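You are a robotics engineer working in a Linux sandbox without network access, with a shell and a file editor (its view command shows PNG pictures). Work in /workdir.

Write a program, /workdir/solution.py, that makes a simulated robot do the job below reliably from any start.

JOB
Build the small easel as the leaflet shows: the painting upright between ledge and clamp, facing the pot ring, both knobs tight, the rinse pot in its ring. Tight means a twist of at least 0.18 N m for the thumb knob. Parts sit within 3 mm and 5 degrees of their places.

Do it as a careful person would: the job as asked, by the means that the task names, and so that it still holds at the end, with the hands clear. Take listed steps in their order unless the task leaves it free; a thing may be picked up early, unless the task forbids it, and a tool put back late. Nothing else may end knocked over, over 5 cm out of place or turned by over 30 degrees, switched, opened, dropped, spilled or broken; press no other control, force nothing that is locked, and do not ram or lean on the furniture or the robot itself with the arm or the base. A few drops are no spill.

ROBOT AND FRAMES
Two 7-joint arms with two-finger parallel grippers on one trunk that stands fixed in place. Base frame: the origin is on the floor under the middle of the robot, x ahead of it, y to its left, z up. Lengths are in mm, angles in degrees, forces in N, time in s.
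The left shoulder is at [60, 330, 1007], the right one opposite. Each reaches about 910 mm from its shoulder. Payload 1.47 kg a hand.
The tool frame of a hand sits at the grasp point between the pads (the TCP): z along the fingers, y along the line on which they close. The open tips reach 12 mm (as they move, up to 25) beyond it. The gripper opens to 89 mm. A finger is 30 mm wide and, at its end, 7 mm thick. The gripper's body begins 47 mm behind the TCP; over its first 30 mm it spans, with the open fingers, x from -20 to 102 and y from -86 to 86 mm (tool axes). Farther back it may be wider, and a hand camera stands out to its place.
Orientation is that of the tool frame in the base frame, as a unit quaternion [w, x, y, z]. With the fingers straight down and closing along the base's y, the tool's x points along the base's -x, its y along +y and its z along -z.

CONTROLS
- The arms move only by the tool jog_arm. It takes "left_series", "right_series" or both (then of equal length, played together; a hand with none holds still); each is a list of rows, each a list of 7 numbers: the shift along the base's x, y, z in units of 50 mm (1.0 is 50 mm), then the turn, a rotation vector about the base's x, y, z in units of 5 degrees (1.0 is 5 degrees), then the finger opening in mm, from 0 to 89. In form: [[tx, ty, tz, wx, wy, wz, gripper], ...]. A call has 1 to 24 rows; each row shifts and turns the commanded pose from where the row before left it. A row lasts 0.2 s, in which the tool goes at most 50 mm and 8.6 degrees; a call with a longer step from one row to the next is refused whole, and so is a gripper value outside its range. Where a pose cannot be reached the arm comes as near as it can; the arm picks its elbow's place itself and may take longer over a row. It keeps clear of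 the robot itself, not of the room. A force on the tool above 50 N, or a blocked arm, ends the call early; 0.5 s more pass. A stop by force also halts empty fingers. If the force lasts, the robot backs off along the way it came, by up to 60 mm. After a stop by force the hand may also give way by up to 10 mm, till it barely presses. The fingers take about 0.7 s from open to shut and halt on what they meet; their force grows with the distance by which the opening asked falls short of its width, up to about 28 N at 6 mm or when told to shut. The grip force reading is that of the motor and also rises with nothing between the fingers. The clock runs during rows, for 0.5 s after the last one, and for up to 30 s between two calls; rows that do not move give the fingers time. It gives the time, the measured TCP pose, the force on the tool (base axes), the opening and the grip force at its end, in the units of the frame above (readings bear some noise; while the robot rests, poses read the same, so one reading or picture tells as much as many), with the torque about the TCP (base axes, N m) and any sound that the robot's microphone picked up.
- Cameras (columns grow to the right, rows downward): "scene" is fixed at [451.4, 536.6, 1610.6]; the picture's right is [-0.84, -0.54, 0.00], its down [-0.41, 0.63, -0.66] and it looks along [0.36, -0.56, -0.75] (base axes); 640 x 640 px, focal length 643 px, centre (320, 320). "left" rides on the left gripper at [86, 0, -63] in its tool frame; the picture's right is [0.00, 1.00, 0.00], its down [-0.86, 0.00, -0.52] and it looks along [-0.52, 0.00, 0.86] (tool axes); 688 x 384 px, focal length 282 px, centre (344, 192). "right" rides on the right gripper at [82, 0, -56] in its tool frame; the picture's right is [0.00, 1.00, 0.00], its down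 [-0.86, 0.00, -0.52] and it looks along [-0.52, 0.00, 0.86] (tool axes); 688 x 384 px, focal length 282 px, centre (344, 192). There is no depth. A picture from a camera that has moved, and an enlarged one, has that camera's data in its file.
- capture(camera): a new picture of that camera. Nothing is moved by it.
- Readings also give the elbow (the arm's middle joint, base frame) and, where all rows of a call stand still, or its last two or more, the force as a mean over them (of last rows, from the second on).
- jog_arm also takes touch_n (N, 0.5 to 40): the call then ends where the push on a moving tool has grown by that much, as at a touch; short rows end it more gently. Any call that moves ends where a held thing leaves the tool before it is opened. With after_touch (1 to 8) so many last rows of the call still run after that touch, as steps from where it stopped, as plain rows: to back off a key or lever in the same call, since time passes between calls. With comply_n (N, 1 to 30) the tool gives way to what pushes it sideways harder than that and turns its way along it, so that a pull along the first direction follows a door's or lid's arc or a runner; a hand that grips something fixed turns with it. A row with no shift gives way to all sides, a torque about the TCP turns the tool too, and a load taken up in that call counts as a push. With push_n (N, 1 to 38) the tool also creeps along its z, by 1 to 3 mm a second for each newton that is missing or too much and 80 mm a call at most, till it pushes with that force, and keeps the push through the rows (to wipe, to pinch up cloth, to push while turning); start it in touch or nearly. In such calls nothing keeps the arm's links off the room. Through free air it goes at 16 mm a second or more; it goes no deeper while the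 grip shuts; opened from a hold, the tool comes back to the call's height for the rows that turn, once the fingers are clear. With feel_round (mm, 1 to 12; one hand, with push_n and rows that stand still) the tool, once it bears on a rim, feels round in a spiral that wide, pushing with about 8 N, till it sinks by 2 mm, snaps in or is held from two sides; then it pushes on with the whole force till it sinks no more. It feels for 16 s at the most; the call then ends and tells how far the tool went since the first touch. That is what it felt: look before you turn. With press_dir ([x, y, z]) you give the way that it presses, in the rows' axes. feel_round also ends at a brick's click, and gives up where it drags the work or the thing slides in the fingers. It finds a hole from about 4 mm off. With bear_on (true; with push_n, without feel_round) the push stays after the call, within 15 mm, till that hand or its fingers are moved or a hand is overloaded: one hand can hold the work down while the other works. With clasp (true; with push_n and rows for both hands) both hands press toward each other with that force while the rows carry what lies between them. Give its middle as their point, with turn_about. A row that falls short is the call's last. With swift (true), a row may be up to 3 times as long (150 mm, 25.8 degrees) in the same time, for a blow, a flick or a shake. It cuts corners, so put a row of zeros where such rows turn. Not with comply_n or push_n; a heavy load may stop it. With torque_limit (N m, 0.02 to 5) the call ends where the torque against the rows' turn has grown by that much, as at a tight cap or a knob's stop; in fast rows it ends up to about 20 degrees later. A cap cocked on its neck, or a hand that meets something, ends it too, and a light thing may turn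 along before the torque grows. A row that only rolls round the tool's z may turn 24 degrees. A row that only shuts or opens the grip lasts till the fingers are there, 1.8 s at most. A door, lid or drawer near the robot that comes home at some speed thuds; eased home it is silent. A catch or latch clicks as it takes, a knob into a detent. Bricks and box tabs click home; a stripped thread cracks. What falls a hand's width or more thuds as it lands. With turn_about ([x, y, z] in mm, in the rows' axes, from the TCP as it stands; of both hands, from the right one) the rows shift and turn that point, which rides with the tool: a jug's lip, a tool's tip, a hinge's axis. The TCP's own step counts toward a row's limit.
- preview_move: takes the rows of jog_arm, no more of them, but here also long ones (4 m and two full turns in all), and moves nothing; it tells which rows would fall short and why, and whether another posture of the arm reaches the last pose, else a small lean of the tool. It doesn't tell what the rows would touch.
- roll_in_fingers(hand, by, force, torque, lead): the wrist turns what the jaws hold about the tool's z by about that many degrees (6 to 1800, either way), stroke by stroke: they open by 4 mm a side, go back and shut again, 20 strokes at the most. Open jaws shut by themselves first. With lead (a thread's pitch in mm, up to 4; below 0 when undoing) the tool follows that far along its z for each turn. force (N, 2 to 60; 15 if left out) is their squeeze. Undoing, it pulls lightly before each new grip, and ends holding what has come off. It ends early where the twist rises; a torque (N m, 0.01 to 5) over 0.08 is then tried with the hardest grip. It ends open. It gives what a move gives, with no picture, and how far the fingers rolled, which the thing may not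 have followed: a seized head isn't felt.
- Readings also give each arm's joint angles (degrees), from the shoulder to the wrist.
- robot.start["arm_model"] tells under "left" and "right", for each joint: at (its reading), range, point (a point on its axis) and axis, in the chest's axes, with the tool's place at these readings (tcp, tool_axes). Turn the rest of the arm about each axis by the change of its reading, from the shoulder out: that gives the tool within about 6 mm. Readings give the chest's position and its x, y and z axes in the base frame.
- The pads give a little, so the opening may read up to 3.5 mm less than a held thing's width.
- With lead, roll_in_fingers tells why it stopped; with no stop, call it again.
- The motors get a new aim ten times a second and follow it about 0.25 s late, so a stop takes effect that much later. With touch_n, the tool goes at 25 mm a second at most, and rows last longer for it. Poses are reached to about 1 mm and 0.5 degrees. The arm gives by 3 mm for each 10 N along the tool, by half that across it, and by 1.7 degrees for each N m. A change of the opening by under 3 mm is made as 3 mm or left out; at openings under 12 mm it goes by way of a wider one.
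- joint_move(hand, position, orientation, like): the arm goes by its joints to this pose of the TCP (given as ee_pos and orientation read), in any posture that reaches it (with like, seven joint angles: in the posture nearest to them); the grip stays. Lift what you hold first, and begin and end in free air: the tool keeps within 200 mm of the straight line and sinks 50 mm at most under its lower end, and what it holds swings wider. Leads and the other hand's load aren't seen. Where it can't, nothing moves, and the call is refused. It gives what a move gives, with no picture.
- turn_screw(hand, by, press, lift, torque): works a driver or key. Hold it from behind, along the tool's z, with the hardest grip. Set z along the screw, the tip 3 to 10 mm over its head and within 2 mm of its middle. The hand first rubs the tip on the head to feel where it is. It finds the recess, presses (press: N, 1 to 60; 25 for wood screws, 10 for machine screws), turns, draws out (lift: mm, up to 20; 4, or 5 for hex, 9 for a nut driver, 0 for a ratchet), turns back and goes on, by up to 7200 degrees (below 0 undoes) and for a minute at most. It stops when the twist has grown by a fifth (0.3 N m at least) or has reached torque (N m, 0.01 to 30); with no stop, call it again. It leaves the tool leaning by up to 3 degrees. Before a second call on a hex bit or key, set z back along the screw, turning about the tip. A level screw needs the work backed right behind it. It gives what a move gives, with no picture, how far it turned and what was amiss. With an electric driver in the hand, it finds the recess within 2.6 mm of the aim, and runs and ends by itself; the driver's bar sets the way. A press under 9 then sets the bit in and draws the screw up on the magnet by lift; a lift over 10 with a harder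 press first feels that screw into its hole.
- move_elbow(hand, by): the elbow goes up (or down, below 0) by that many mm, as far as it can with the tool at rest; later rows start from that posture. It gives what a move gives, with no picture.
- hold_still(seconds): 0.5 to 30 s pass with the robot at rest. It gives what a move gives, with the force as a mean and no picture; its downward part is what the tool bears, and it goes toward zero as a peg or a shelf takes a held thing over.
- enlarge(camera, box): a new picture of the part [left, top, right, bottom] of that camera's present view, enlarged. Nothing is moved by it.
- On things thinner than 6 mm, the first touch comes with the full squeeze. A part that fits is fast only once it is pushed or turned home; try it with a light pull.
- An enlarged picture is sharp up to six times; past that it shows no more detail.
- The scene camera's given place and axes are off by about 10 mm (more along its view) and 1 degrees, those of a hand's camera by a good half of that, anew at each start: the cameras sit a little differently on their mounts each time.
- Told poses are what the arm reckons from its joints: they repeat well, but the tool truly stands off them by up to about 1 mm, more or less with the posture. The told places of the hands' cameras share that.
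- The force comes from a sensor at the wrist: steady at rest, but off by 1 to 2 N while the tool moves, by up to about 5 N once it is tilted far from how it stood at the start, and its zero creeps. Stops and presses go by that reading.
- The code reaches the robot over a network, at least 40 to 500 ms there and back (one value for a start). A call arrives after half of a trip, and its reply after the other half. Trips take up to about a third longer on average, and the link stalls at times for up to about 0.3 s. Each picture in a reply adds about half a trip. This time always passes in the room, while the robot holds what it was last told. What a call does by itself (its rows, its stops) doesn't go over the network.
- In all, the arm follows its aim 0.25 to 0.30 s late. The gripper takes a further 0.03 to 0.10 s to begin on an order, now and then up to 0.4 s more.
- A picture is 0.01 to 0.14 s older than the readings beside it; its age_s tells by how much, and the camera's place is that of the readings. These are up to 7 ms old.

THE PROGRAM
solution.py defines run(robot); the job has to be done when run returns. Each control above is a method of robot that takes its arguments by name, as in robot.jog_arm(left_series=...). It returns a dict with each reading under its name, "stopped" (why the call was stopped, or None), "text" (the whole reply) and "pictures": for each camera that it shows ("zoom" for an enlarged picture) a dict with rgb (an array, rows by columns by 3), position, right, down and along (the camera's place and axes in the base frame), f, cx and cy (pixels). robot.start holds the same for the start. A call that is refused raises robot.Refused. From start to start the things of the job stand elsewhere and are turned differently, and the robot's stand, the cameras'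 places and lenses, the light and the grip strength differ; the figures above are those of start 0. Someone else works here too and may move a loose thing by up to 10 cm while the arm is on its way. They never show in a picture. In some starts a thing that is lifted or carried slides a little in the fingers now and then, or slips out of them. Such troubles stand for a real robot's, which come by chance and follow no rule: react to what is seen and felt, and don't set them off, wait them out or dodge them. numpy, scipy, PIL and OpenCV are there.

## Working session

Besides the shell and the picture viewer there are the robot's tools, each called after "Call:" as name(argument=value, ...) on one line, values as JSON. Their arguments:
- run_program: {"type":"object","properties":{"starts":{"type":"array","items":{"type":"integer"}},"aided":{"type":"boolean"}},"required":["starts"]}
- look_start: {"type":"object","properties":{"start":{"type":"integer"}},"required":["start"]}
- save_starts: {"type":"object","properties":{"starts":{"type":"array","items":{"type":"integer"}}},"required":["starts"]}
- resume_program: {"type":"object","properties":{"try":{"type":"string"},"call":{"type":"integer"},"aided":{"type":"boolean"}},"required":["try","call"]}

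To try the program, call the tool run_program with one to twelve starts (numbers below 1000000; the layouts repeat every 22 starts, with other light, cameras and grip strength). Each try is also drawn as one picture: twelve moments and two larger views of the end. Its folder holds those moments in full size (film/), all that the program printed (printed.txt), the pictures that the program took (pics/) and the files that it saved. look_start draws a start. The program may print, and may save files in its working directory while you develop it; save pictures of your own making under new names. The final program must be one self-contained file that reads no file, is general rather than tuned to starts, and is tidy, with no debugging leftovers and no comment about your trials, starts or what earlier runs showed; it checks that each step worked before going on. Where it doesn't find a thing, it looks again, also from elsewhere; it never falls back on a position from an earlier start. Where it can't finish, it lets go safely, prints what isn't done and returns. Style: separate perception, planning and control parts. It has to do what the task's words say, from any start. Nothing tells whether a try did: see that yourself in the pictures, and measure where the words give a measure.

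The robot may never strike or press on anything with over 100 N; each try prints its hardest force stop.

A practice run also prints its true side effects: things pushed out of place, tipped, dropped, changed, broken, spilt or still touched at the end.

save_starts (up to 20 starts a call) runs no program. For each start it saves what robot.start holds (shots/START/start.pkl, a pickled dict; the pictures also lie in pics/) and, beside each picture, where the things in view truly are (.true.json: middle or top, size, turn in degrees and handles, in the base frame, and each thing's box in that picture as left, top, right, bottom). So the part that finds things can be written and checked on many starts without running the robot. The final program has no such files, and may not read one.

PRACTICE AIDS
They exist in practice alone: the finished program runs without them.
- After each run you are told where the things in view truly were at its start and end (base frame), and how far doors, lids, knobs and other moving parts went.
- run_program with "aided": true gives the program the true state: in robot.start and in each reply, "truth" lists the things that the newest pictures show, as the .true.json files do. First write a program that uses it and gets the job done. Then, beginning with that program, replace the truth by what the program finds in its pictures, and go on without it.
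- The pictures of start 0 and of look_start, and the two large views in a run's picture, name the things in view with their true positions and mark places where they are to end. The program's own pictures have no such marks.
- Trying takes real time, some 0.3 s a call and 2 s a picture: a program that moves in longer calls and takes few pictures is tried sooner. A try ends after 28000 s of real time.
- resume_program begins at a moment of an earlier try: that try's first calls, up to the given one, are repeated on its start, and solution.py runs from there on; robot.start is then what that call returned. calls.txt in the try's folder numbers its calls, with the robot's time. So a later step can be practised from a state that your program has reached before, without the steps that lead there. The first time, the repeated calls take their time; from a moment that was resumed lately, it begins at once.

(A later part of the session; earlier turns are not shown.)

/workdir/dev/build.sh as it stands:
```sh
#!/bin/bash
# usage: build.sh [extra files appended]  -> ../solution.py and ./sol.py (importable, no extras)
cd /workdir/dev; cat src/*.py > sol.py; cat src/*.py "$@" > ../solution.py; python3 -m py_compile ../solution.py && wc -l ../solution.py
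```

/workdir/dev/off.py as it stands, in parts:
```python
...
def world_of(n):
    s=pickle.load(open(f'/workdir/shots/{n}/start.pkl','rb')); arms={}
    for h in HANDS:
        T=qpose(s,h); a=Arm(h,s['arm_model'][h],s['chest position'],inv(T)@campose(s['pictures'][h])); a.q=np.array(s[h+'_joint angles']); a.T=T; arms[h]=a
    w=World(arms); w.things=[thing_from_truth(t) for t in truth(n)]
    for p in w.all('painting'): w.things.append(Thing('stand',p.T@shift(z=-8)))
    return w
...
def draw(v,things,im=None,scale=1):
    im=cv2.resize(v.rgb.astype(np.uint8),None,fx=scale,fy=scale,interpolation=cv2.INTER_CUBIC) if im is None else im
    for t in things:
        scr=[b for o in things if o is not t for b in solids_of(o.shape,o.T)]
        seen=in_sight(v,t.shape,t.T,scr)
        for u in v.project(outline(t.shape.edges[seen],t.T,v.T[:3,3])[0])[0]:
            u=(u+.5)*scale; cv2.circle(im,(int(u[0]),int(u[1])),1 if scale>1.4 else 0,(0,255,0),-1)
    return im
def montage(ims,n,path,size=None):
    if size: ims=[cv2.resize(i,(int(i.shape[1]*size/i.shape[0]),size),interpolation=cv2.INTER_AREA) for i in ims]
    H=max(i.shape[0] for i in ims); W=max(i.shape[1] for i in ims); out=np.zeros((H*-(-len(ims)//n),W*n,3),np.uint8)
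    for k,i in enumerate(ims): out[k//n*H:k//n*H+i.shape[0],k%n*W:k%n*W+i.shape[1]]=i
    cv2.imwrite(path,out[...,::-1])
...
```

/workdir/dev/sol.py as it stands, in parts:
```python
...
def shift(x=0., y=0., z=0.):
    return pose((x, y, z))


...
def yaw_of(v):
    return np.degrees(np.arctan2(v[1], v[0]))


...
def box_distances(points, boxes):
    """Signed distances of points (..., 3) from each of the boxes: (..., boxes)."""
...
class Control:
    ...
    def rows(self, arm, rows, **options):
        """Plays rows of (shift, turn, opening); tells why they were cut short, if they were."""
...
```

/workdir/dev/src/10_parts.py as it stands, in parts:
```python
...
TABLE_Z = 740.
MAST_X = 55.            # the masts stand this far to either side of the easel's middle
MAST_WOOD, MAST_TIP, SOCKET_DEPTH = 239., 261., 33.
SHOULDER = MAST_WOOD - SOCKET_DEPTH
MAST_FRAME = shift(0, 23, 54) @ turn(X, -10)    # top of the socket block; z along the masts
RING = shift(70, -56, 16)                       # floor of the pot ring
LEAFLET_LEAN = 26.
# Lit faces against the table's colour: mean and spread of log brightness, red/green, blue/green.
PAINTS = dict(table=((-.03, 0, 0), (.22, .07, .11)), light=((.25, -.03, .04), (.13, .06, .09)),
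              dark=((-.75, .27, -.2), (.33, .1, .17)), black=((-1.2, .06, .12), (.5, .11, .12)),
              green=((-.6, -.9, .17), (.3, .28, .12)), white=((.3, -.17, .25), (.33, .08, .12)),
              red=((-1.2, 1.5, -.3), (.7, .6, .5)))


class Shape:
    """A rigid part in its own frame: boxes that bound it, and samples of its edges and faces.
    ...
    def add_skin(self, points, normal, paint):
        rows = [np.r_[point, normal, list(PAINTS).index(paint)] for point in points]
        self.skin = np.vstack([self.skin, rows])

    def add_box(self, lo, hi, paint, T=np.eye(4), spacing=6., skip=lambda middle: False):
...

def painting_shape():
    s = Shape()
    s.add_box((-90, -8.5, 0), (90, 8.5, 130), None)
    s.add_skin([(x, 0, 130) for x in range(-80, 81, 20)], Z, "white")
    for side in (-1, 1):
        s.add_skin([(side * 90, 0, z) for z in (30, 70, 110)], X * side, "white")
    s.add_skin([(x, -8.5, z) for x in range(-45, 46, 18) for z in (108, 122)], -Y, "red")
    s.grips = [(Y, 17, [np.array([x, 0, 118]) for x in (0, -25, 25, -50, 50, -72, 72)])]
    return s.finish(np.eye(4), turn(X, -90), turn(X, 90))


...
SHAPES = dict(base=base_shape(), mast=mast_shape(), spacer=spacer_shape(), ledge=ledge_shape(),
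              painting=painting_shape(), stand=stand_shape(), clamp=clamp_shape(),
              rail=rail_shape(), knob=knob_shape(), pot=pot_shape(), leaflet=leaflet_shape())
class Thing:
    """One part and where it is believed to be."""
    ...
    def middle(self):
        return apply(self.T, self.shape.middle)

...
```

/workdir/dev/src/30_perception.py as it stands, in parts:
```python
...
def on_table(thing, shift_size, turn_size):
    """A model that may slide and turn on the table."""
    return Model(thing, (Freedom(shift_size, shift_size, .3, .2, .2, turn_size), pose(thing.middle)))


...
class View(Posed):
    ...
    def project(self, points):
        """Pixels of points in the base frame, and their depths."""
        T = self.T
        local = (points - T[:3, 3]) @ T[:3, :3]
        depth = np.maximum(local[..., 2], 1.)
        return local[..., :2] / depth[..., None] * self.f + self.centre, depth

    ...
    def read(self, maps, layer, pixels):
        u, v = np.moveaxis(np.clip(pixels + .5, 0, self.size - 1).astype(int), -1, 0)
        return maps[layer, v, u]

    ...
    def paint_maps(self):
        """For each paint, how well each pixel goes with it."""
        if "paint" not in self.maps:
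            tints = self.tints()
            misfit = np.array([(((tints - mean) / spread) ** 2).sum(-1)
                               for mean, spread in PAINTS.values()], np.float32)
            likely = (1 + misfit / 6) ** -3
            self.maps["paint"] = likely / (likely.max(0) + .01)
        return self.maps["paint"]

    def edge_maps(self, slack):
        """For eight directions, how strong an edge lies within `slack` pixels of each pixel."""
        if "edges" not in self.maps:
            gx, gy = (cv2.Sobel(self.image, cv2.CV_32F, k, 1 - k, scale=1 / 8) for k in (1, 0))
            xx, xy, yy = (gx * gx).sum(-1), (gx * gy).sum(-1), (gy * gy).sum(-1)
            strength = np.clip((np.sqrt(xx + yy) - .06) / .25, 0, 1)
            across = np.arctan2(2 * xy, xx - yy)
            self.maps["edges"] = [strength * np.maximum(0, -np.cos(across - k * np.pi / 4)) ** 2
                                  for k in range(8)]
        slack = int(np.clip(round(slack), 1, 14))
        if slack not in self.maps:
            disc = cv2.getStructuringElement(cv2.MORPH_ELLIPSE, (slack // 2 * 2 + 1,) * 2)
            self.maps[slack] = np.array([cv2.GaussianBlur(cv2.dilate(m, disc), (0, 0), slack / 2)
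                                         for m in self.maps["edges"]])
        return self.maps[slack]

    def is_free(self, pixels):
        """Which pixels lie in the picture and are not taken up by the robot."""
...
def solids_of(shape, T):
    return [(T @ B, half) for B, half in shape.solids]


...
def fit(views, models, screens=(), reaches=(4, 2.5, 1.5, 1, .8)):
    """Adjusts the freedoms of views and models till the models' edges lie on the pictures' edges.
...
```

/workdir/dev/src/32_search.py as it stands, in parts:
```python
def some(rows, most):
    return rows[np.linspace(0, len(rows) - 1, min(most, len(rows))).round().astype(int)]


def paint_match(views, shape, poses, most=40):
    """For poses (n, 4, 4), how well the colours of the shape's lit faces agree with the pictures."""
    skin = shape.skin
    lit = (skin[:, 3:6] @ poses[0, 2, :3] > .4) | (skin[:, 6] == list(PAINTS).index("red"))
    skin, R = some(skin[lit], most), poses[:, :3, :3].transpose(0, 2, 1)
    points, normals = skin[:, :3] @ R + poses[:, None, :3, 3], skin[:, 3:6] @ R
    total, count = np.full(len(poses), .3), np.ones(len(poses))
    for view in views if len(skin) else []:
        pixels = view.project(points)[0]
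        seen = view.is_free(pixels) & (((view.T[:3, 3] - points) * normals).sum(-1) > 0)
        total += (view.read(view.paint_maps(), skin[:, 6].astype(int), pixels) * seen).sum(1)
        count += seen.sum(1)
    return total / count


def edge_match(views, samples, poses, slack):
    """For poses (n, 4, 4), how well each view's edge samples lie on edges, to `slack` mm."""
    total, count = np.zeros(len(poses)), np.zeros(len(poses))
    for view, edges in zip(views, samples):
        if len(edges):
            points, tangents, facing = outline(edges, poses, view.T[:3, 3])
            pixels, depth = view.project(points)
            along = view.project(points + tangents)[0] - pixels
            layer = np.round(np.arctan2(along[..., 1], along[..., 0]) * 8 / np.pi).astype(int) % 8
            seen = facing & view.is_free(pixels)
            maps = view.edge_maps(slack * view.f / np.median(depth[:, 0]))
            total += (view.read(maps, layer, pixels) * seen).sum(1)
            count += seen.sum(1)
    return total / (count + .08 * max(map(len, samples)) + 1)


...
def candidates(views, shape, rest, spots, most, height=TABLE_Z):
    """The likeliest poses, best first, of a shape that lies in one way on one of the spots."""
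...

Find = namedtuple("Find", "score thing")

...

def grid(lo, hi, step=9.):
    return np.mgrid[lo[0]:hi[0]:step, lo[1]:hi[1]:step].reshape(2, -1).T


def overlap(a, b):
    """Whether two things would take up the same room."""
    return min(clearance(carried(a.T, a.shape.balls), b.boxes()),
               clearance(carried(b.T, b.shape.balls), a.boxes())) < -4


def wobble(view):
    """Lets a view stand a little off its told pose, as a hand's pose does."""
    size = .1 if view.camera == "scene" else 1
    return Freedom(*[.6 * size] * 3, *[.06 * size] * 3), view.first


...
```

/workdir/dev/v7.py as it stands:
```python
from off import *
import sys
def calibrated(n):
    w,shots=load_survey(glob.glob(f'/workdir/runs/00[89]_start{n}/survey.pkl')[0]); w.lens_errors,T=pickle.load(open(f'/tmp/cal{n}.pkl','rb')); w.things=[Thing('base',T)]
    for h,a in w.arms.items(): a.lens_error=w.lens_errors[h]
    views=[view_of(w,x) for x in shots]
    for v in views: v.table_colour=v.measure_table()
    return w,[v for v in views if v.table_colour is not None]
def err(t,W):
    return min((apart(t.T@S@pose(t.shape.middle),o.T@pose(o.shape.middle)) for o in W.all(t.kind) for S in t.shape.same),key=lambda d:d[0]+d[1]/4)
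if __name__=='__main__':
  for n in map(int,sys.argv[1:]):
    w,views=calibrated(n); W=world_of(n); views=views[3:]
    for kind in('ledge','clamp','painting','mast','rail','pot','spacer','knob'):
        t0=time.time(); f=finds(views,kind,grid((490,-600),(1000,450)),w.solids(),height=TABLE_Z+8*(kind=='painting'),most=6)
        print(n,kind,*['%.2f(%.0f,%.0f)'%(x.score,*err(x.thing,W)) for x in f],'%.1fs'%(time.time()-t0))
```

```bash
cd /workdir/dev; export OMP_NUM_THREADS=1 OPENBLAS_NUM_THREADS=1
python3 - <<'E'
s=open('src/10_parts.py').read()
s=s.replace("MAST_WOOD, MAST_TIP, SOCKET_DEPTH = 239., 261., 33.","MAST_WOOD, MAST_TIP, SOCKET_DEPTH = 239., 261., 34.")
s=s.replace('''RING = shift(70, -56, 16) ''','''MAST_PLAY = .9          # a mast sags back by this angle in its socket
RING = shift(70, -56, 16) ''')
s=s.replace('''              red=((-1.2, 1.5, -.3), (.7, .6, .5)))
''','''              red=((-1.2, 1.5, -.3), (.7, .6, .5)), linen=((-.4, -.08, .15), (.5, .1, .14)))
UPRIGHT_PAINTS = ("red", "linen")       # the painting's front and back; they are seen in the shade
''')
s=s.replace('''def painting_shape():
    s = Shape()
    s.add_box((-90, -8.5, 0), (90, 8.5, 130), None)
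''','''def painting_shape(thickness=17.):
    s, half = Shape(), thickness / 2
    s.add_box((-90, -half, 0), (90, half, 130), None)
''')
s=s.replace('''    s.add_skin([(x, -8.5, z) for x in range(-45, 46, 18) for z in (108, 122)], -Y, "red")
''','''    for side, paint in ((-1, "red"), (1, "linen")):
        s.add_skin([(x, side * half, z) for x in range(-45, 46, 18) for z in (114, 124)], Y * side, paint)
''')
open('src/10_parts.py','w').write(s)

s=open('src/30_perception.py').read()
s=s.replace('''            self.maps["paint"] = likely / (likely.max(0) + .01)
''','''            likely /= likely[:-1].max(0) + .01
            self.maps["paint"] = np.minimum(likely, 1).astype(np.float16)
''')
s=s.replace('''        slack = int(np.clip(round(slack), 1, 14))
        if slack not in self.maps:
            disc = cv2.getStructuringElement(cv2.MORPH_ELLIPSE, (slack // 2 * 2 + 1,) * 2)
            self.maps[slack] = np.array([cv2.GaussianBlur(cv2.dilate(m, disc), (0, 0), slack / 2)
                                         for m in self.maps["edges"]])
''','''        slack = min((1, 2, 3, 5, 8, 13), key=lambda size: abs(size - slack))
        if slack not in self.maps:
            disc = cv2.getStructuringElement(cv2.MORPH_ELLIPSE, (slack // 2 * 2 + 1,) * 2)
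            self.maps[slack] = np.array([cv2.GaussianBlur(cv2.dilate(m, disc), (0, 0), slack / 2)
                                         for m in self.maps["edges"]])
''')
s=s.replace('''            self.maps["edges"] = [strength * np.maximum(0, -np.cos(across - k * np.pi / 4)) ** 2
                                  for k in range(8)]
''','''            self.maps["edges"] = [(255 * strength * np.maximum(0, -np.cos(across - k * np.pi / 4)) ** 2)
                                  .astype(np.uint8) for k in range(8)]
''').replace('how strong an edge lies within `slack` pixels of each pixel.','how strong (0 to 255) an edge lies within `slack` of each pixel.')
open('src/30_perception.py','w').write(s)

s=open('src/32_search.py').read()
s=s.replace('''    lit = (skin[:, 3:6] @ poses[0, 2, :3] > .4) | (skin[:, 6] == list(PAINTS).index("red"))
''','''    lit = ((skin[:, 3:6] @ poses[0, 2, :3] > .4)
           | np.isin(skin[:, 6], [list(PAINTS).index(paint) for paint in UPRIGHT_PAINTS]))
''')
s=s.replace("total += (view.read(maps, layer, pixels) * seen).sum(1)\n            count","total += (view.read(maps, layer, pixels) * seen).sum(1) / 255\n            count")
a=s.index('Find = namedtuple'); b=s.index('def grid(')
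s=s[:a]+'''Find = namedtuple("Find", "weight quality thing")     # quality: 0 to 1; weight grows with what is seen


def finds(views, kind, spots, screens=(), rests=1, most=4, height=TABLE_Z):
    """Where a part may lie on the table, best first."""
    shape, found = SHAPES[kind], []
    for k, rest in enumerate(shape.rests[:rests] if len(spots) else []):
        for T in candidates(some(views, 4), shape, rest, spots, most, height):
            model = on_table(Thing(kind, T), 4, 4)
            fit(views, [model], screens, (3, 2, 1.2))
            paint = paint_match(views, shape, model.T[None])[0]
            quality = model.support * min(1, .3 + .85 * paint) * model.seen / (model.seen + 8)
            quality -= .04 * bool(k)
            found.append(Find((quality - .3) * model.seen / len(shape.edges), quality,
                              Thing(kind, model.T)))
    return sorted(found, key=lambda find: -find.weight)


'''+s[b:]
s=s.replace('''    return rows[np.linspace(0, len(rows) - 1, min(most, len(rows))).round().astype(int)]
''','''    picks = np.linspace(0, len(rows) - 1, min(most, len(rows))).round().astype(int)
    return rows[picks] if isinstance(rows, np.ndarray) else [rows[k] for k in picks]
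''')
s=s.replace('''def wobble(view):''','''def open_spots(views, kind, spots, boxes, height):
    """The spots on which no known thing lies, and which the colours do not rule out for the part."""
    shape = SHAPES[kind]
    tops = np.c_[spots, np.full(len(spots), height + shape.rests[0][2, 3] + shape.middle[2])]
    if boxes:
        tops = tops[box_distances(tops, boxes).min(1) > 0]
    return tops[:, :2]


def search(views, kinds, spots, known, rests=1, height=TABLE_Z):
    """Finds parts of these kinds (a kind is named once for each) that lie beside the known things."""
    boxes = [b for thing in known for b in thing.boxes()]
    screens = [b for thing in known for b in solids_of(thing.shape, thing.T)]
    wanted, options, found = list(kinds), [], []
    for kind in set(kinds):
        level = height + STAND_FOOT * (kind == "painting" and rests == 1)
        options += finds(views, kind, open_spots(views, kind, spots, boxes, level), screens, rests,
                         3 + 2 * kinds.count(kind), level)
    for find in sorted(options, key=lambda find: -find.weight):
        if (find.thing.kind in wanted and find.quality > .45
                and not any(overlap(find.thing, other) for other in known + found)):
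            wanted.remove(find.thing.kind)
            found.append(find.thing)
            find.thing.quality = find.quality
    return found


def find_table_edge(views):
    """How far ahead the table begins, where that is farthest."""
    x, y = np.mgrid[380:620:3., -400:201:20.]
    points = np.stack([x, y, np.full(x.shape, TABLE_Z)], -1)
    total, count = np.zeros(x.shape), np.full(x.shape, .1)
    for view in views:
        pixels = view.project(points)[0]
        seen = view.is_free(pixels)
        total += view.read(view.paint_maps(), list(PAINTS).index("table"), pixels) * seen
        count += seen
    wood = (total / count).mean(1)
    return x[8 + np.argmax([wood[k:k + 8].mean() - wood[k - 8:k].mean() for k in range(8, len(x) - 8)]), 0]


def wobble(view):''')
open('src/32_search.py','w').write(s)
s=open('src/10_parts.py').read()
s=s.replace("LEAFLET_LEAN = 26.\n","STAND_FOOT = 8.\nLEAFLET_LEAN = 26.\n")
open('src/10_parts.py','w').write(s)
E
./build.sh; cat > v9.py <<'E'
from v7 import *
for n in map(int,sys.argv[1:]):
    w,views=calibrated(n); W=world_of(n); views=views[3:]; out=[]; t0=time.time()
    for kinds in(['ledge','clamp','painting'],['mast','mast','rail','pot'],['spacer','spacer','knob','knob']):
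        f=search(views,kinds,grid((490,-600),(1000,450)),w.things); w.things+=f
        out+=['%s %.2f(%.0f,%.0f)'%(t.kind[:3],t.quality,*err(t,W)) for t in f]
    t1=time.time(); f=search(views,['leaflet'],grid((800,-100),(1200,400),20),w.things)
    print(n,len(w.things),*out,[(t.T[:2,3],round(yaw_of(t.T[:,0])),round(t.quality,2)) for t in f],find_table_edge(views),'%.0fs %.0fs'%(t1-t0,time.time()-t1))
    if n==4: l=finds(views,'leaflet',grid((800,-100),(1200,400),20))[0]; print(l.quality); montage([draw(v,[l.thing]) for v in(views[2],views[-1])],2,'/tmp/a.png')
E
python3 v9.py 0 1 2 4 5 6 7 > /tmp/o0 & python3 v9.py 8 9 10 11 12 13 15 > /tmp/o1; wait; cat /tmp/o0 /tmp/o1
```

```text
1470 ../solution.py
0 12 cla 0.94(1,0) led 0.75(1,0) pai 0.69(1,2) mas 0.87(1,0) mas 0.89(1,0) rai 0.85(1,0) pot 0.76(2,5) kno 0.74(1,3) kno 0.76(1,8) spa 0.71(1,1) spa 0.65(1,0) [(array([864.5, 208.7]), -89, np.float64(0.58))] 482.0 21s 1s
1 11 cla 0.85(1,0) led 0.64(2,0) pai 0.70(1,0) mas 0.83(1,1) mas 0.70(2,0) pot 0.81(2,11) kno 0.75(1,11) kno 0.66(1,10) spa 0.77(1,4) spa 0.86(2,3) [(array([922.4, 152.6]), -83, np.float64(0.46))] 482.0 21s 1s
2 12 led 0.76(2,0) cla 0.88(2,0) pai 0.50(4,1) mas 0.88(2,1) mas 0.87(2,0) pot 0.57(2,9) rai 0.91(2,0) kno 0.84(2,10) spa 0.82(1,3) kno 0.80(2,11) spa 0.85(1,0) [] 479.0 21s 1s
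4 12 led 0.61(1,1) cla 0.72(1,0) pai 0.75(1,0) mas 0.73(2,1) mas 0.78(1,0) pot 0.59(1,10) rai 0.91(1,0) kno 0.76(1,10) kno 0.70(1,1) spa 0.77(0,1) spa 0.86(1,0) [(array([889.2, 227.7]), -72, np.float64(0.47))] 479.0 22s 1s
0.47781116263970697
5 12 pai 0.70(4,1) cla 0.90(1,0) led 0.51(0,0) mas 0.82(2,1) mas 0.64(0,0) rai 0.76(2,0) pot 0.53(1,4) kno 0.85(1,4) kno 0.74(0,2) spa 0.89(0,3) spa 0.89(0,1) [] 482.0 21s 1s
6 11 led 0.73(1,0) pai 0.70(3,0) cla 0.93(2,0) mas 0.85(1,0) mas 0.75(2,1) pot 0.70(1,4) kno 0.84(1,4) kno 0.89(1,2) spa 0.90(2,2) spa 0.91(2,1) [] 404.0 21s 1s
7 11 led 0.82(1,1) cla 0.95(0,0) pai 0.70(1,0) mas 0.84(1,0) pot 0.81(1,5) rai 0.93(1,0) kno 0.79(1,10) kno 0.83(1,3) spa 0.86(1,1) spa 0.86(1,1) [(array([903. , 116.4]), -93, np.float64(0.5))] 482.0 21s 1s
8 11 led 0.73(1,0) cla 0.93(1,1) pai 0.84(2,1) mas 0.85(1,0) pot 0.65(1,6) rai 0.86(1,0) kno 0.79(0,9) spa 0.84(1,2) kno 0.71(1,2) spa 0.77(0,1) [] 482.0 20s 1s
9 9 led 0.82(1,0) cla 0.89(2,0) pai 0.60(1,0) mas 0.89(1,0) kno 0.83(2,9) kno 0.81(2,3) spa 0.86(1,1) spa 0.87(1,1) [(array([919.9, 329.3]), -109, np.float64(0.49))] 482.0 20s 1s
10 11 led 0.70(1,0) pai 0.74(2,0) cla 0.87(1,0) mas 0.86(1,1) mas 0.80(0,0) pot 0.65(1,5) spa 0.84(1,2) kno 0.78(1,6) spa 0.82(2,1) kno 0.76(1,7) [(array([1019.9,   33.2]), -69, np.float64(0.54))] 482.0 20s 1s
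11 11 led 0.69(1,0) cla 0.93(1,0) pai 0.67(1,1) mas 0.74(1,1) mas 0.83(1,1) pot 0.74(1,7) kno 0.83(1,0) kno 0.77(1,8) spa 0.86(1,2) spa 0.89(2,0) [(array([895.4, 136.2]), -90, np.float64(0.52))] 482.0 21s 1s
12 11 led 0.78(1,1) cla 0.90(1,0) pai 0.64(2,0) mas 0.89(1,0) pot 0.60(1,5) rai 0.96(1,0) kno 0.84(1,5) kno 0.85(1,8) spa 0.84(1,1) spa 0.74(1,2) [(array([1035.2,   81.9]), -85, np.float64(0.47))] 482.0 21s 1s
13 11 led 0.80(1,1) cla 0.97(2,0) pai 0.70(6,0) mas 0.90(2,0) pot 0.66(1,9) rai 0.91(1,0) kno 0.85(2,9) kno 0.84(1,2) spa 0.86(1,1) spa 0.89(1,1) [(array([1135.6,  177.9]), 35, np.float32(0.47))] 482.0 22s 1s
15 11 led 0.73(1,1) cla 0.83(1,0) pai 0.71(1,1) mas 0.78(1,0) pot 0.70(1,11) rai 0.52(363,68) kno 0.74(2,11) kno 0.79(2,7) spa 0.78(2,1) spa 0.78(1,2) [] 482.0 22s 1s
```

View /tmp/a.png

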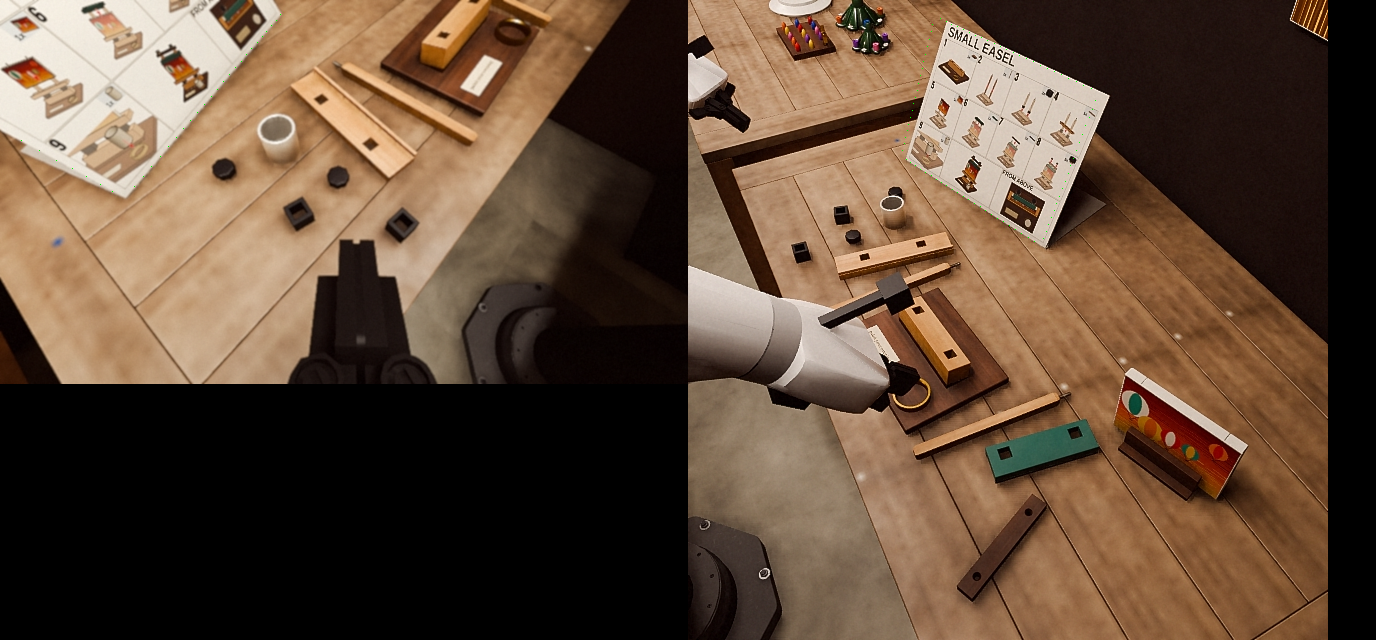

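```bash
cd /workdir/dev; wc -l src/*; cat build.sh; cat src/00_head.py src/10_parts.py
```

```text
  166 src/00_head.py
  263 src/10_parts.py
  153 src/20_robot.py
   42 src/25_world.py
  223 src/30_perception.py
  214 src/32_search.py
  192 src/40_planning.py
  140 src/45_ways.py
   77 src/50_control.py
 1470 total
#!/bin/bash
# usage: build.sh [extra files appended]  -> ../solution.py and ./sol.py (importable, no extras)
cd /workdir/dev; cat src/*.py > sol.py; cat src/*.py "$@" > ../solution.py; python3 -m py_compile ../solution.py && wc -l ../solution.py
"""Builds the small easel: masts, spacers, ledge, painting, clamp, head rail, knobs, rinse pot.

Sections: geometry and part models, robot model, perception, planning, control, the job.
Lengths are in mm, angles in degrees, and a pose is a 4 x 4 matrix in the robot's base frame.
"""
import itertools
from collections import namedtuple

import cv2
import numpy as np
from scipy.sparse.csgraph import dijkstra
from scipy.spatial.transform import Rotation


class Trouble(Exception):
    """A step did not go as planned; it may be tried again."""


# ======================================================================================
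# Geometry
# ======================================================================================
X, Y, Z = np.eye(3)
norm = np.linalg.norm


def unit(v):
    v = np.asarray(v, float)
    return v / np.maximum(norm(v, axis=-1, keepdims=True), 1e-12)


def pose(p=(0, 0, 0), R=np.eye(3)):
    T = np.eye(4)
    T[:3, :3], T[:3, 3] = R, p
    return T


def shift(x=0., y=0., z=0.):
    return pose((x, y, z))


def twist(v):
    """Pose from a shift and a rotation vector."""
    return pose(v[:3], Rotation.from_rotvec(np.radians(v[3:6])).as_matrix())


def turn(axis, angle):
    return twist(np.r_[0, 0, 0, unit(axis) * angle])


def inv(T):
    return pose(-T[:3, :3].T @ T[:3, 3], T[:3, :3].T)


def apply(T, points):
    return np.asarray(points, float) @ T[:3, :3].T + T[:3, 3]


def frame(p, y, z):
    """Pose at p with the given z axis and its y axis as near to y as can be."""
    z = unit(z)
    x = unit(np.cross(y, z))
    return pose(p, np.array([x, np.cross(z, x), z]).T)


def step_between(A, B):
    """Shift and rotation vector, in base axes, that lead from pose A to pose B."""
    spin = Rotation.from_matrix(B[:3, :3] @ A[:3, :3].T).as_rotvec()
    return np.r_[B[:3, 3] - A[:3, 3], np.degrees(spin)]


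def apart(A, B):
    """Distance and angle between two poses."""
    d = step_between(A, B)
    return norm(d[:3]), norm(d[3:])


def blend(A, B, t):
    d = step_between(A, B) * t
    return pose(A[:3, 3] + d[:3], twist(d)[:3, :3] @ A[:3, :3])


def heading(angle):
    return np.array([np.cos(np.radians(angle)), np.sin(np.radians(angle)), 0.])


def yaw_of(v):
    return np.degrees(np.arctan2(v[1], v[0]))


def box(lo, hi, T=np.eye(4)):
    """A box as its middle pose and half sizes."""
    lo, hi = np.asarray(lo, float), np.asarray(hi, float)
    return T @ pose((lo + hi) / 2), np.abs(hi - lo) / 2


def box_distances(points, boxes):
    """Signed distances of points (..., 3) from each of the boxes: (..., boxes)."""
    R = np.concatenate([T[:3, :3] for T, _ in boxes], axis=1)
    offset = np.concatenate([T[:3, 3] @ T[:3, :3] for T, _ in boxes])
    d = np.abs(points @ R - offset) - np.concatenate([half for _, half in boxes])
    a, b, c = d[..., 0::3], d[..., 1::3], d[..., 2::3]
    outside = np.sqrt(np.maximum(a, 0) ** 2 + np.maximum(b, 0) ** 2 + np.maximum(c, 0) ** 2)
    return outside + np.minimum(np.maximum(np.maximum(a, b), c), 0)


def hidden(points, eye, boxes, balls=()):
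    """Which of the points (n, 3) have a box or a ball between themselves and the eye."""
    rays = eye - points
    covered = np.zeros(len(points), bool)
    if len(boxes):
        R = np.concatenate([T[:3, :3] for T, _ in boxes], axis=1)
        start = points @ R - np.concatenate([T[:3, 3] @ T[:3, :3] for T, _ in boxes])
        half, pace = np.concatenate([half for _, half in boxes]) - .4, rays @ R + 1e-9
        ends = np.array([(-half - start) / pace, (half - start) / pace])
        ends = ends.reshape(2, len(points), len(boxes), 3)
        enters, leaves = ends.min(0).max(-1), ends.max(0).min(-1)
        covered |= (np.maximum(enters, 0) < np.minimum(leaves, 1)).any(1)
    if len(balls):
        to_ball, away = balls[:, :3] - eye, -unit(rays)
        along = away @ to_ball.T
        covered |= (((to_ball ** 2).sum(1) - along ** 2 < balls[:, 3] ** 2) & (along > 0)
                    & (along < norm(rays, axis=1)[:, None])).any(1)
    return covered


def fill_with_balls(boxes, largest=14.):
    """Balls (x, y, z, radius) that roughly fill the boxes."""
    balls = []
    for T, half in boxes:
        r = np.clip(half.min(), 4., largest)
        spans = [np.linspace(-max(h - r, 0), max(h - r, 0), int(np.ceil(max(h - r, 0) / r)) + 1)
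                 for h in half]
        centres = apply(T, list(itertools.product(*spans)))
        balls.append(np.c_[centres, np.full(len(centres), r)])
    return np.concatenate(balls)


def carried(T, balls):
    """Balls moved by one pose or by a stack of poses."""
    centres = balls[:, :3] @ np.swapaxes(T[..., :3, :3], -1, -2) + T[..., None, :3, 3]
    return np.concatenate([centres, np.broadcast_to(balls[:, 3:], centres.shape[:-1] + (1,))], -1)


def moved(T, v):
    """Poses (..., 4, 4) shifted by vectors (..., 3) in base axes."""
    T = T + np.zeros(np.shape(v)[:-1] + (4, 4))
    T[..., :3, 3] += v
    return T


def clearance(balls, boxes):
    """The least gap between balls (..., n, 4) and the boxes."""
    centres = balls[..., :3].reshape(-1, 3)
    lo, hi = centres.min(0), centres.max(0)
    near = [(T, half) for T, half in boxes
            if norm(np.clip(T[:3, 3], lo, hi) - T[:3, 3]) < norm(half) + 150] or boxes[:1]
    return (box_distances(balls[..., :3], near).min(-1) - balls[..., 3]).min(-1)


def gap_between(balls, others):
    """The least gap between balls (..., n, 4) and other balls (m, 4)."""
    a, b = balls[..., :3], others[:, :3]
    square = (a * a).sum(-1)[..., None] - 2 * a @ b.T + (b * b).sum(-1)
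    return (np.sqrt(np.maximum(square, 0)) - balls[..., 3:] - others[:, 3]).min((-1, -2))


# ======================================================================================
# Part models
# ======================================================================================
TABLE_Z = 740.
MAST_X = 55.            # the masts stand this far to either side of the easel's middle
MAST_WOOD, MAST_TIP, SOCKET_DEPTH = 239., 261., 34.
SHOULDER = MAST_WOOD - SOCKET_DEPTH
MAST_FRAME = shift(0, 23, 54) @ turn(X, -10)    # top of the socket block; z along the masts
MAST_PLAY = .9          # a mast sags back by this angle in its socket
RING = shift(70, -56, 16)                       # floor of the pot ring
STAND_FOOT = 8.
LEAFLET_LEAN = 26.
# Lit faces against the table's colour: mean and spread of log brightness, red/green, blue/green.
PAINTS = dict(table=((-.03, 0, 0), (.22, .07, .11)), light=((.25, -.03, .04), (.13, .06, .09)),
              dark=((-.75, .27, -.2), (.33, .1, .17)), black=((-1.2, .06, .12), (.5, .11, .12)),
              green=((-.6, -.9, .17), (.3, .28, .12)), white=((.3, -.17, .25), (.33, .08, .12)),
              red=((-1.2, 1.5, -.3), (.7, .6, .5)), linen=((-.4, -.08, .15), (.5, .1, .14)))
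UPRIGHT_PAINTS = ("red", "linen")       # the painting's front and back; they are seen in the shade


class Shape:
    """A rigid part in its own frame: boxes that bound it, and samples of its edges and faces.

    An edge sample is a row of: point, tangent, the normals of the two faces that meet there, and
    for the outline of a drum its signed radius. A face sample is: point, normal, paint.
    """

    def __init__(self):
        self.boxes = []         # bound the part
        self.solids = []        # lie within it, and so hide its own edges
        self.edges = np.zeros((0, 13))
        self.skin = np.zeros((0, 7))
        self.grips = []         # closing axis, width, points that the pads may be set on
        self.same = [np.eye(4)]     # turns that leave the part as it is

    def add_edge(self, a, b, n1, n2, spacing=6., radius=0.):
        a, b = np.asarray(a, float), np.asarray(b, float)
        n = int(np.clip(norm(b - a) / spacing, 2, 24))
        points = a + np.outer((np.arange(n) + 1) / (n + 1), b - a)
        rest = np.tile(np.r_[unit(b - a), unit(n1), unit(n2), radius], (n, 1))
        self.edges = np.vstack([self.edges, np.c_[points, rest]])

    def add_skin(self, points, normal, paint):
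        rows = [np.r_[point, normal, list(PAINTS).index(paint)] for point in points]
        self.skin = np.vstack([self.skin, rows])

    def add_box(self, lo, hi, paint, T=np.eye(4), spacing=6., skip=lambda middle: False):
        self.boxes.append(box(lo, hi, T))
        self.solids.append(self.boxes[-1])
        ends = np.array([lo, hi], float)
        for k, i, j in ((0, 1, 2), (1, 2, 0), (2, 0, 1)):
            for si, sj in itertools.product((0, 1), repeat=2):
                a = ends.copy()
                a[:, i], a[:, j] = ends[si, i], ends[sj, j]
                if not skip(a.mean(0)):
                    self.add_edge(*apply(T, a), T[:3, i] * (2 * si - 1), T[:3, j] * (2 * sj - 1),
                                  spacing)
        counts = np.round((ends[1] - ends[0]) / (5 * spacing)).astype(int)
        for k, side in itertools.product(range(3), (0, 1)):
            spans = [np.linspace(a, b, 2 * n + 1)[1::2] for a, b, n in zip(*ends, counts)]
            spans[k] = [ends[side, k]]
            if paint and all(len(span) for span in spans):
                self.add_skin(apply(T, list(itertools.product(*spans))), T[:3, k] * (2 * side - 1),
                              paint)

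    def add_rectangle(self, middle, width, depth, up=1, T=np.eye(4), spacing=3.5):
        """The rim of a hole, or a label, in a face that looks up or down."""
        corners = apply(T, np.add(middle, np.array(
            [[-1, -1, 0], [1, -1, 0], [1, 1, 0], [-1, 1, 0]]) * [width / 2, depth / 2, 0]))
        for k in range(4):
            self.add_edge(corners[k - 1], corners[k], T[:3, 2] * up, T[:3, 2] * up, spacing)

    def add_circle(self, middle, radius, up=1, outer=False, n=24):
        for angle in np.arange(n) * 360 / n:
            d = heading(angle)
            row = np.r_[middle + radius * d, np.cross(Z, d), Z * up, d if outer else Z * up, 0]
            self.edges = np.vstack([self.edges, row])

    def add_drum(self, radius, bottom, top, paint, rims=(-1, 1), spacing=3.):
        self.boxes.append(box((-radius, -radius, bottom), (radius, radius, top)))
        self.solids.append(box(*np.array([[-1, -1, 0], [1, 1, 0]]) * radius * .7
                               + [Z * bottom, Z * top]))
        for side in (-1, 1):
            self.add_edge(Z * bottom, Z * top, 0 * Z, 0 * Z, spacing, side * radius)
            if side in rims:
                self.add_circle(Z * (top if side > 0 else bottom), radius, side, True,
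                                int(np.clip(2 * radius, 8, 32)))
        for d in [heading(angle) for angle in range(0, 360, 45)] if paint else []:
            self.add_skin([radius * d + Z * (bottom + top) / 2], d, paint)

    def finish(self, *turns):
        """Completes the shape; the turns are the ways it lies on a table, the usual one first."""
        corners = np.concatenate([apply(T, half * list(itertools.product((-1, 1), repeat=3)))
                                  for T, half in self.boxes])
        self.middle = (corners.min(0) + corners.max(0)) / 2
        self.radius = norm(corners - self.middle, axis=1).max()
        self.rests = []
        for T in (turns or (np.eye(4),)):
            middle = apply(T, self.middle)
            self.rests.append(shift(-middle[0], -middle[1], -apply(T, corners)[:, 2].min()) @ T)
        self.balls = fill_with_balls(self.boxes)
        return self


def spins(n):
    return [turn(Z, 360 * k / n) for k in range(n)]


def base_shape():
    s = Shape()
    s.add_box((-119.6, -92.1, 0), (119.6, 92.1, 15), None, spacing=10, skip=lambda m: m[2] < 10)
    s.add_box((-85, -20, -33), (85, 20, 0), "light", MAST_FRAME, skip=lambda m: m[2] < -30)
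    for side in (-1, 1):
        s.add_rectangle((side * MAST_X, 0, 0), 16.5, 16.5, T=MAST_FRAME)
    s.add_rectangle((-50, -56, 16.3), 90.5, 30.5, spacing=6)
    for radius in (25.6, 29):
        s.add_circle(apply(RING, (0, 0, 12)), radius)
    s.boxes.append(box((-29, -29, 0), (29, 29, 12), RING))
    s.add_skin([(x, y, 16) for x in (-107, -55, 15, 108) for y in (-82, -22, 80)], Z, "dark")
    s.add_skin([(x, -47, 16) for x in (-80, -60, -40, -20)], Z, "white")
    s.grips = [(MAST_FRAME[:3, 1], 40, [apply(MAST_FRAME, (x, 0, -12)) for x in (0, -25, 25)])]
    return s.finish()


def mast_shape():
    s = Shape()
    s.add_box((-8, -8, 6), (8, 8, MAST_WOOD - 6), "light", spacing=5,
              skip=lambda m: abs(m[2] - MAST_WOOD / 2) > 9)
    for T in spins(4):
        side, beside = T[:3, 0], T[:3, 1]
        for z, up in ((0, -1), (MAST_WOOD, 1)):
            end, slope = 6 * side + z * Z, side + Z * up / 3
            s.add_edge(end - 6 * beside, end + 6 * beside, Z * up, slope, spacing=2)
            s.add_edge(end + 6 * beside, end + 2 * side + 8 * beside - 6 * up * Z,
                       slope, beside + Z * up / 3)
    s.solids.append(box((-6, -6, 0), (6, 6, MAST_WOOD)))
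    s.boxes = [box((-8, -8, 0), (8, 8, MAST_WOOD))]
    s.add_drum(2.9, MAST_WOOD, MAST_TIP, None, rims=(1,), spacing=1.5)
    s.grips = [(axis, 16, [Z * z for z in (130, 110, 90, 150)]) for axis in (X, Y)]
    s.same = spins(4)
    return s.finish(turn(Y, 90))


def spacer_shape():
    s = Shape()
    s.add_box((-13.9, -13.9, 0), (13.9, 13.9, 26), "black", spacing=3)
    s.add_rectangle((0, 0, 26), 17.6, 17.6)
    s.add_rectangle((0, 0, 0), 17.6, 17.6, -1)
    s.grips = [(axis, 28, [Z * 13]) for axis in (X, Y)]
    s.same = spins(4) + [T @ shift(z=26) @ turn(X, 180) for T in spins(4)]
    return s.finish(np.eye(4), turn(X, 90))


def ledge_shape():
    s = Shape()
    s.add_box((-110, -34, 0), (110, 18, 14), "light", skip=lambda m: m[1] < -33 and m[2] > 13)
    s.add_box((-110, -34, 14), (110, -29.5, 21), None, skip=lambda m: m[2] < 15)
    for side, (z, up) in itertools.product((-1, 1), ((0, -1), (14, 1))):
        s.add_rectangle((side * MAST_X, 0, z), 18, 18, up, spacing=2.5)
    s.grips = [(Y, 52, [np.array([x, -8, 7]) for x in (0, -40, 40, -80, 80, -92, 92)])]
    return s.finish(np.eye(4), turn(X, 180), turn(X, 90), turn(X, -90))


def clamp_shape():
    s = Shape()
    s.add_box((-80, -32.7, 0), (80, 17.8, 20), "green", skip=lambda m: m[2] < 1 and abs(m[0]) > 70)
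    for side in (-1, 1):
        s.add_rectangle((side * MAST_X, 0, 20), 18, 18, spacing=2.5)
        s.add_rectangle((side * MAST_X, 0, 6), 18, 18, -1, spacing=2.5)
        s.add_edge((side * 80, -28.7, 6), (side * 80, 13.8, 6), X * side, -Z)
    for y, side in ((-28.7, 1), (13.8, -1)):
        s.add_edge((-80, y, 0), (80, y, 0), Y * side, -Z)
    s.solids = [box((-80, -32.7, 6), (80, 17.8, 20)), box((-80, -32.7, 0), (80, -28.7, 6)),
                box((-80, 13.8, 0), (80, 17.8, 6))]
    s.grips = [(Y, 51, [np.array([x, -7.5, 12]) for x in (0, -20, 20)])]
    return s.finish(np.eye(4), turn(X, 180), turn(X, 90), turn(X, -90))


def rail_shape():
    s = Shape()
    s.add_box((-80, -13, 0), (80, 13, 14), "dark", spacing=5)
    for side, (z, up) in itertools.product((-1, 1), ((0, -1), (14, 1))):
        s.add_circle(np.array([side * MAST_X, 0, z]), 5, up, n=10)
    points = [np.array([x, 0, 7]) for x in (0, -20, 20)]
    s.grips = [(Y, 26, points), (Z, 14, points)]
    s.same = spins(2) + [T @ shift(z=14) @ turn(X, 180) for T in spins(2)]
    return s.finish(np.eye(4), turn(X, 90))


def painting_shape(thickness=17.):
    s, half = Shape(), thickness / 2
    s.add_box((-90, -half, 0), (90, half, 130), None)
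    s.add_skin([(x, 0, 130) for x in range(-80, 81, 20)], Z, "white")
    for side in (-1, 1):
        s.add_skin([(side * 90, 0, z) for z in (30, 70, 110)], X * side, "white")
    for side, paint in ((-1, "red"), (1, "linen")):
        s.add_skin([(x, side * half, z) for x in range(-45, 46, 18) for z in (114, 124)], Y * side, paint)
    s.grips = [(Y, 17, [np.array([x, 0, 118]) for x in (0, -25, 25, -50, 50, -72, 72)])]
    return s.finish(np.eye(4), turn(X, -90), turn(X, 90))


def stand_shape():
    s = Shape()
    s.add_box((-60, -35, 0), (60, 35, 8), "dark")
    for side in (-1, 1):
        s.add_box((-60, min(side * 9.5, side * 21), 8), (60, max(side * 9.5, side * 21), 40), "dark",
                  skip=lambda m: m[2] < 9)
    s.same = spins(2)
    return s.finish()


def knob_shape():
    s = Shape()
    s.add_drum(14.4, 6, 18, "black")
    s.add_drum(7, 0, 6, None, rims=())
    s.add_skin([10 * heading(angle) + Z * 18 for angle in range(0, 360, 45)], Z, "black")
    s.grips = [(heading(a), 29, [Z * 12]) for a in np.arange(0, 180, 22.5)]
    s.same = spins(16)
    return s.finish(np.eye(4), turn(X, 180), turn(X, 90))


def pot_shape():
    s = Shape()
    s.add_drum(23.5, 2, 50, "white", spacing=5)
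    s.boxes = [box((-23.5, -23.5, 0), (23.5, 23.5, 50))]
    s.add_circle(Z * 50, 20.5)
    s.add_skin([15 * heading(angle) + Z * 50 for angle in range(0, 360, 30)], Z, "white")
    s.grips = [(heading(a), 47, [Z * 36]) for a in np.arange(0, 180, 22.5)]
    s.same = spins(16)
    return s.finish(np.eye(4), turn(X, 180), turn(X, 90))


def leaflet_shape():
    s = Shape()
    board = turn(X, -LEAFLET_LEAN)
    s.add_box((-210, 0, 0), (210, 2, 297), None, board, spacing=15, skip=lambda m: m[1] > .5)
    s.add_skin(apply(board, [(x, 0, z) for x in range(-180, 181, 45) for z in (30, 130, 230, 280)]),
               -board[:3, 1], "white")
    s.boxes = [box((-210, 0, 0), (210, 40, 297), board)]
    return s.finish()


SHAPES = dict(base=base_shape(), mast=mast_shape(), spacer=spacer_shape(), ledge=ledge_shape(),
              painting=painting_shape(), stand=stand_shape(), clamp=clamp_shape(),
              rail=rail_shape(), knob=knob_shape(), pot=pot_shape(), leaflet=leaflet_shape())


class Thing:
    """One part and where it is believed to be."""

    def __init__(self, kind, T):
        self.kind, self.shape, self.T = kind, SHAPES[kind], T
        self.mounted = False

    @property
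    def middle(self):
        return apply(self.T, self.shape.middle)

    def boxes(self, T=None):
        T = self.T if T is None else T
        return [(T @ B, half) for B, half in self.shape.boxes]
```

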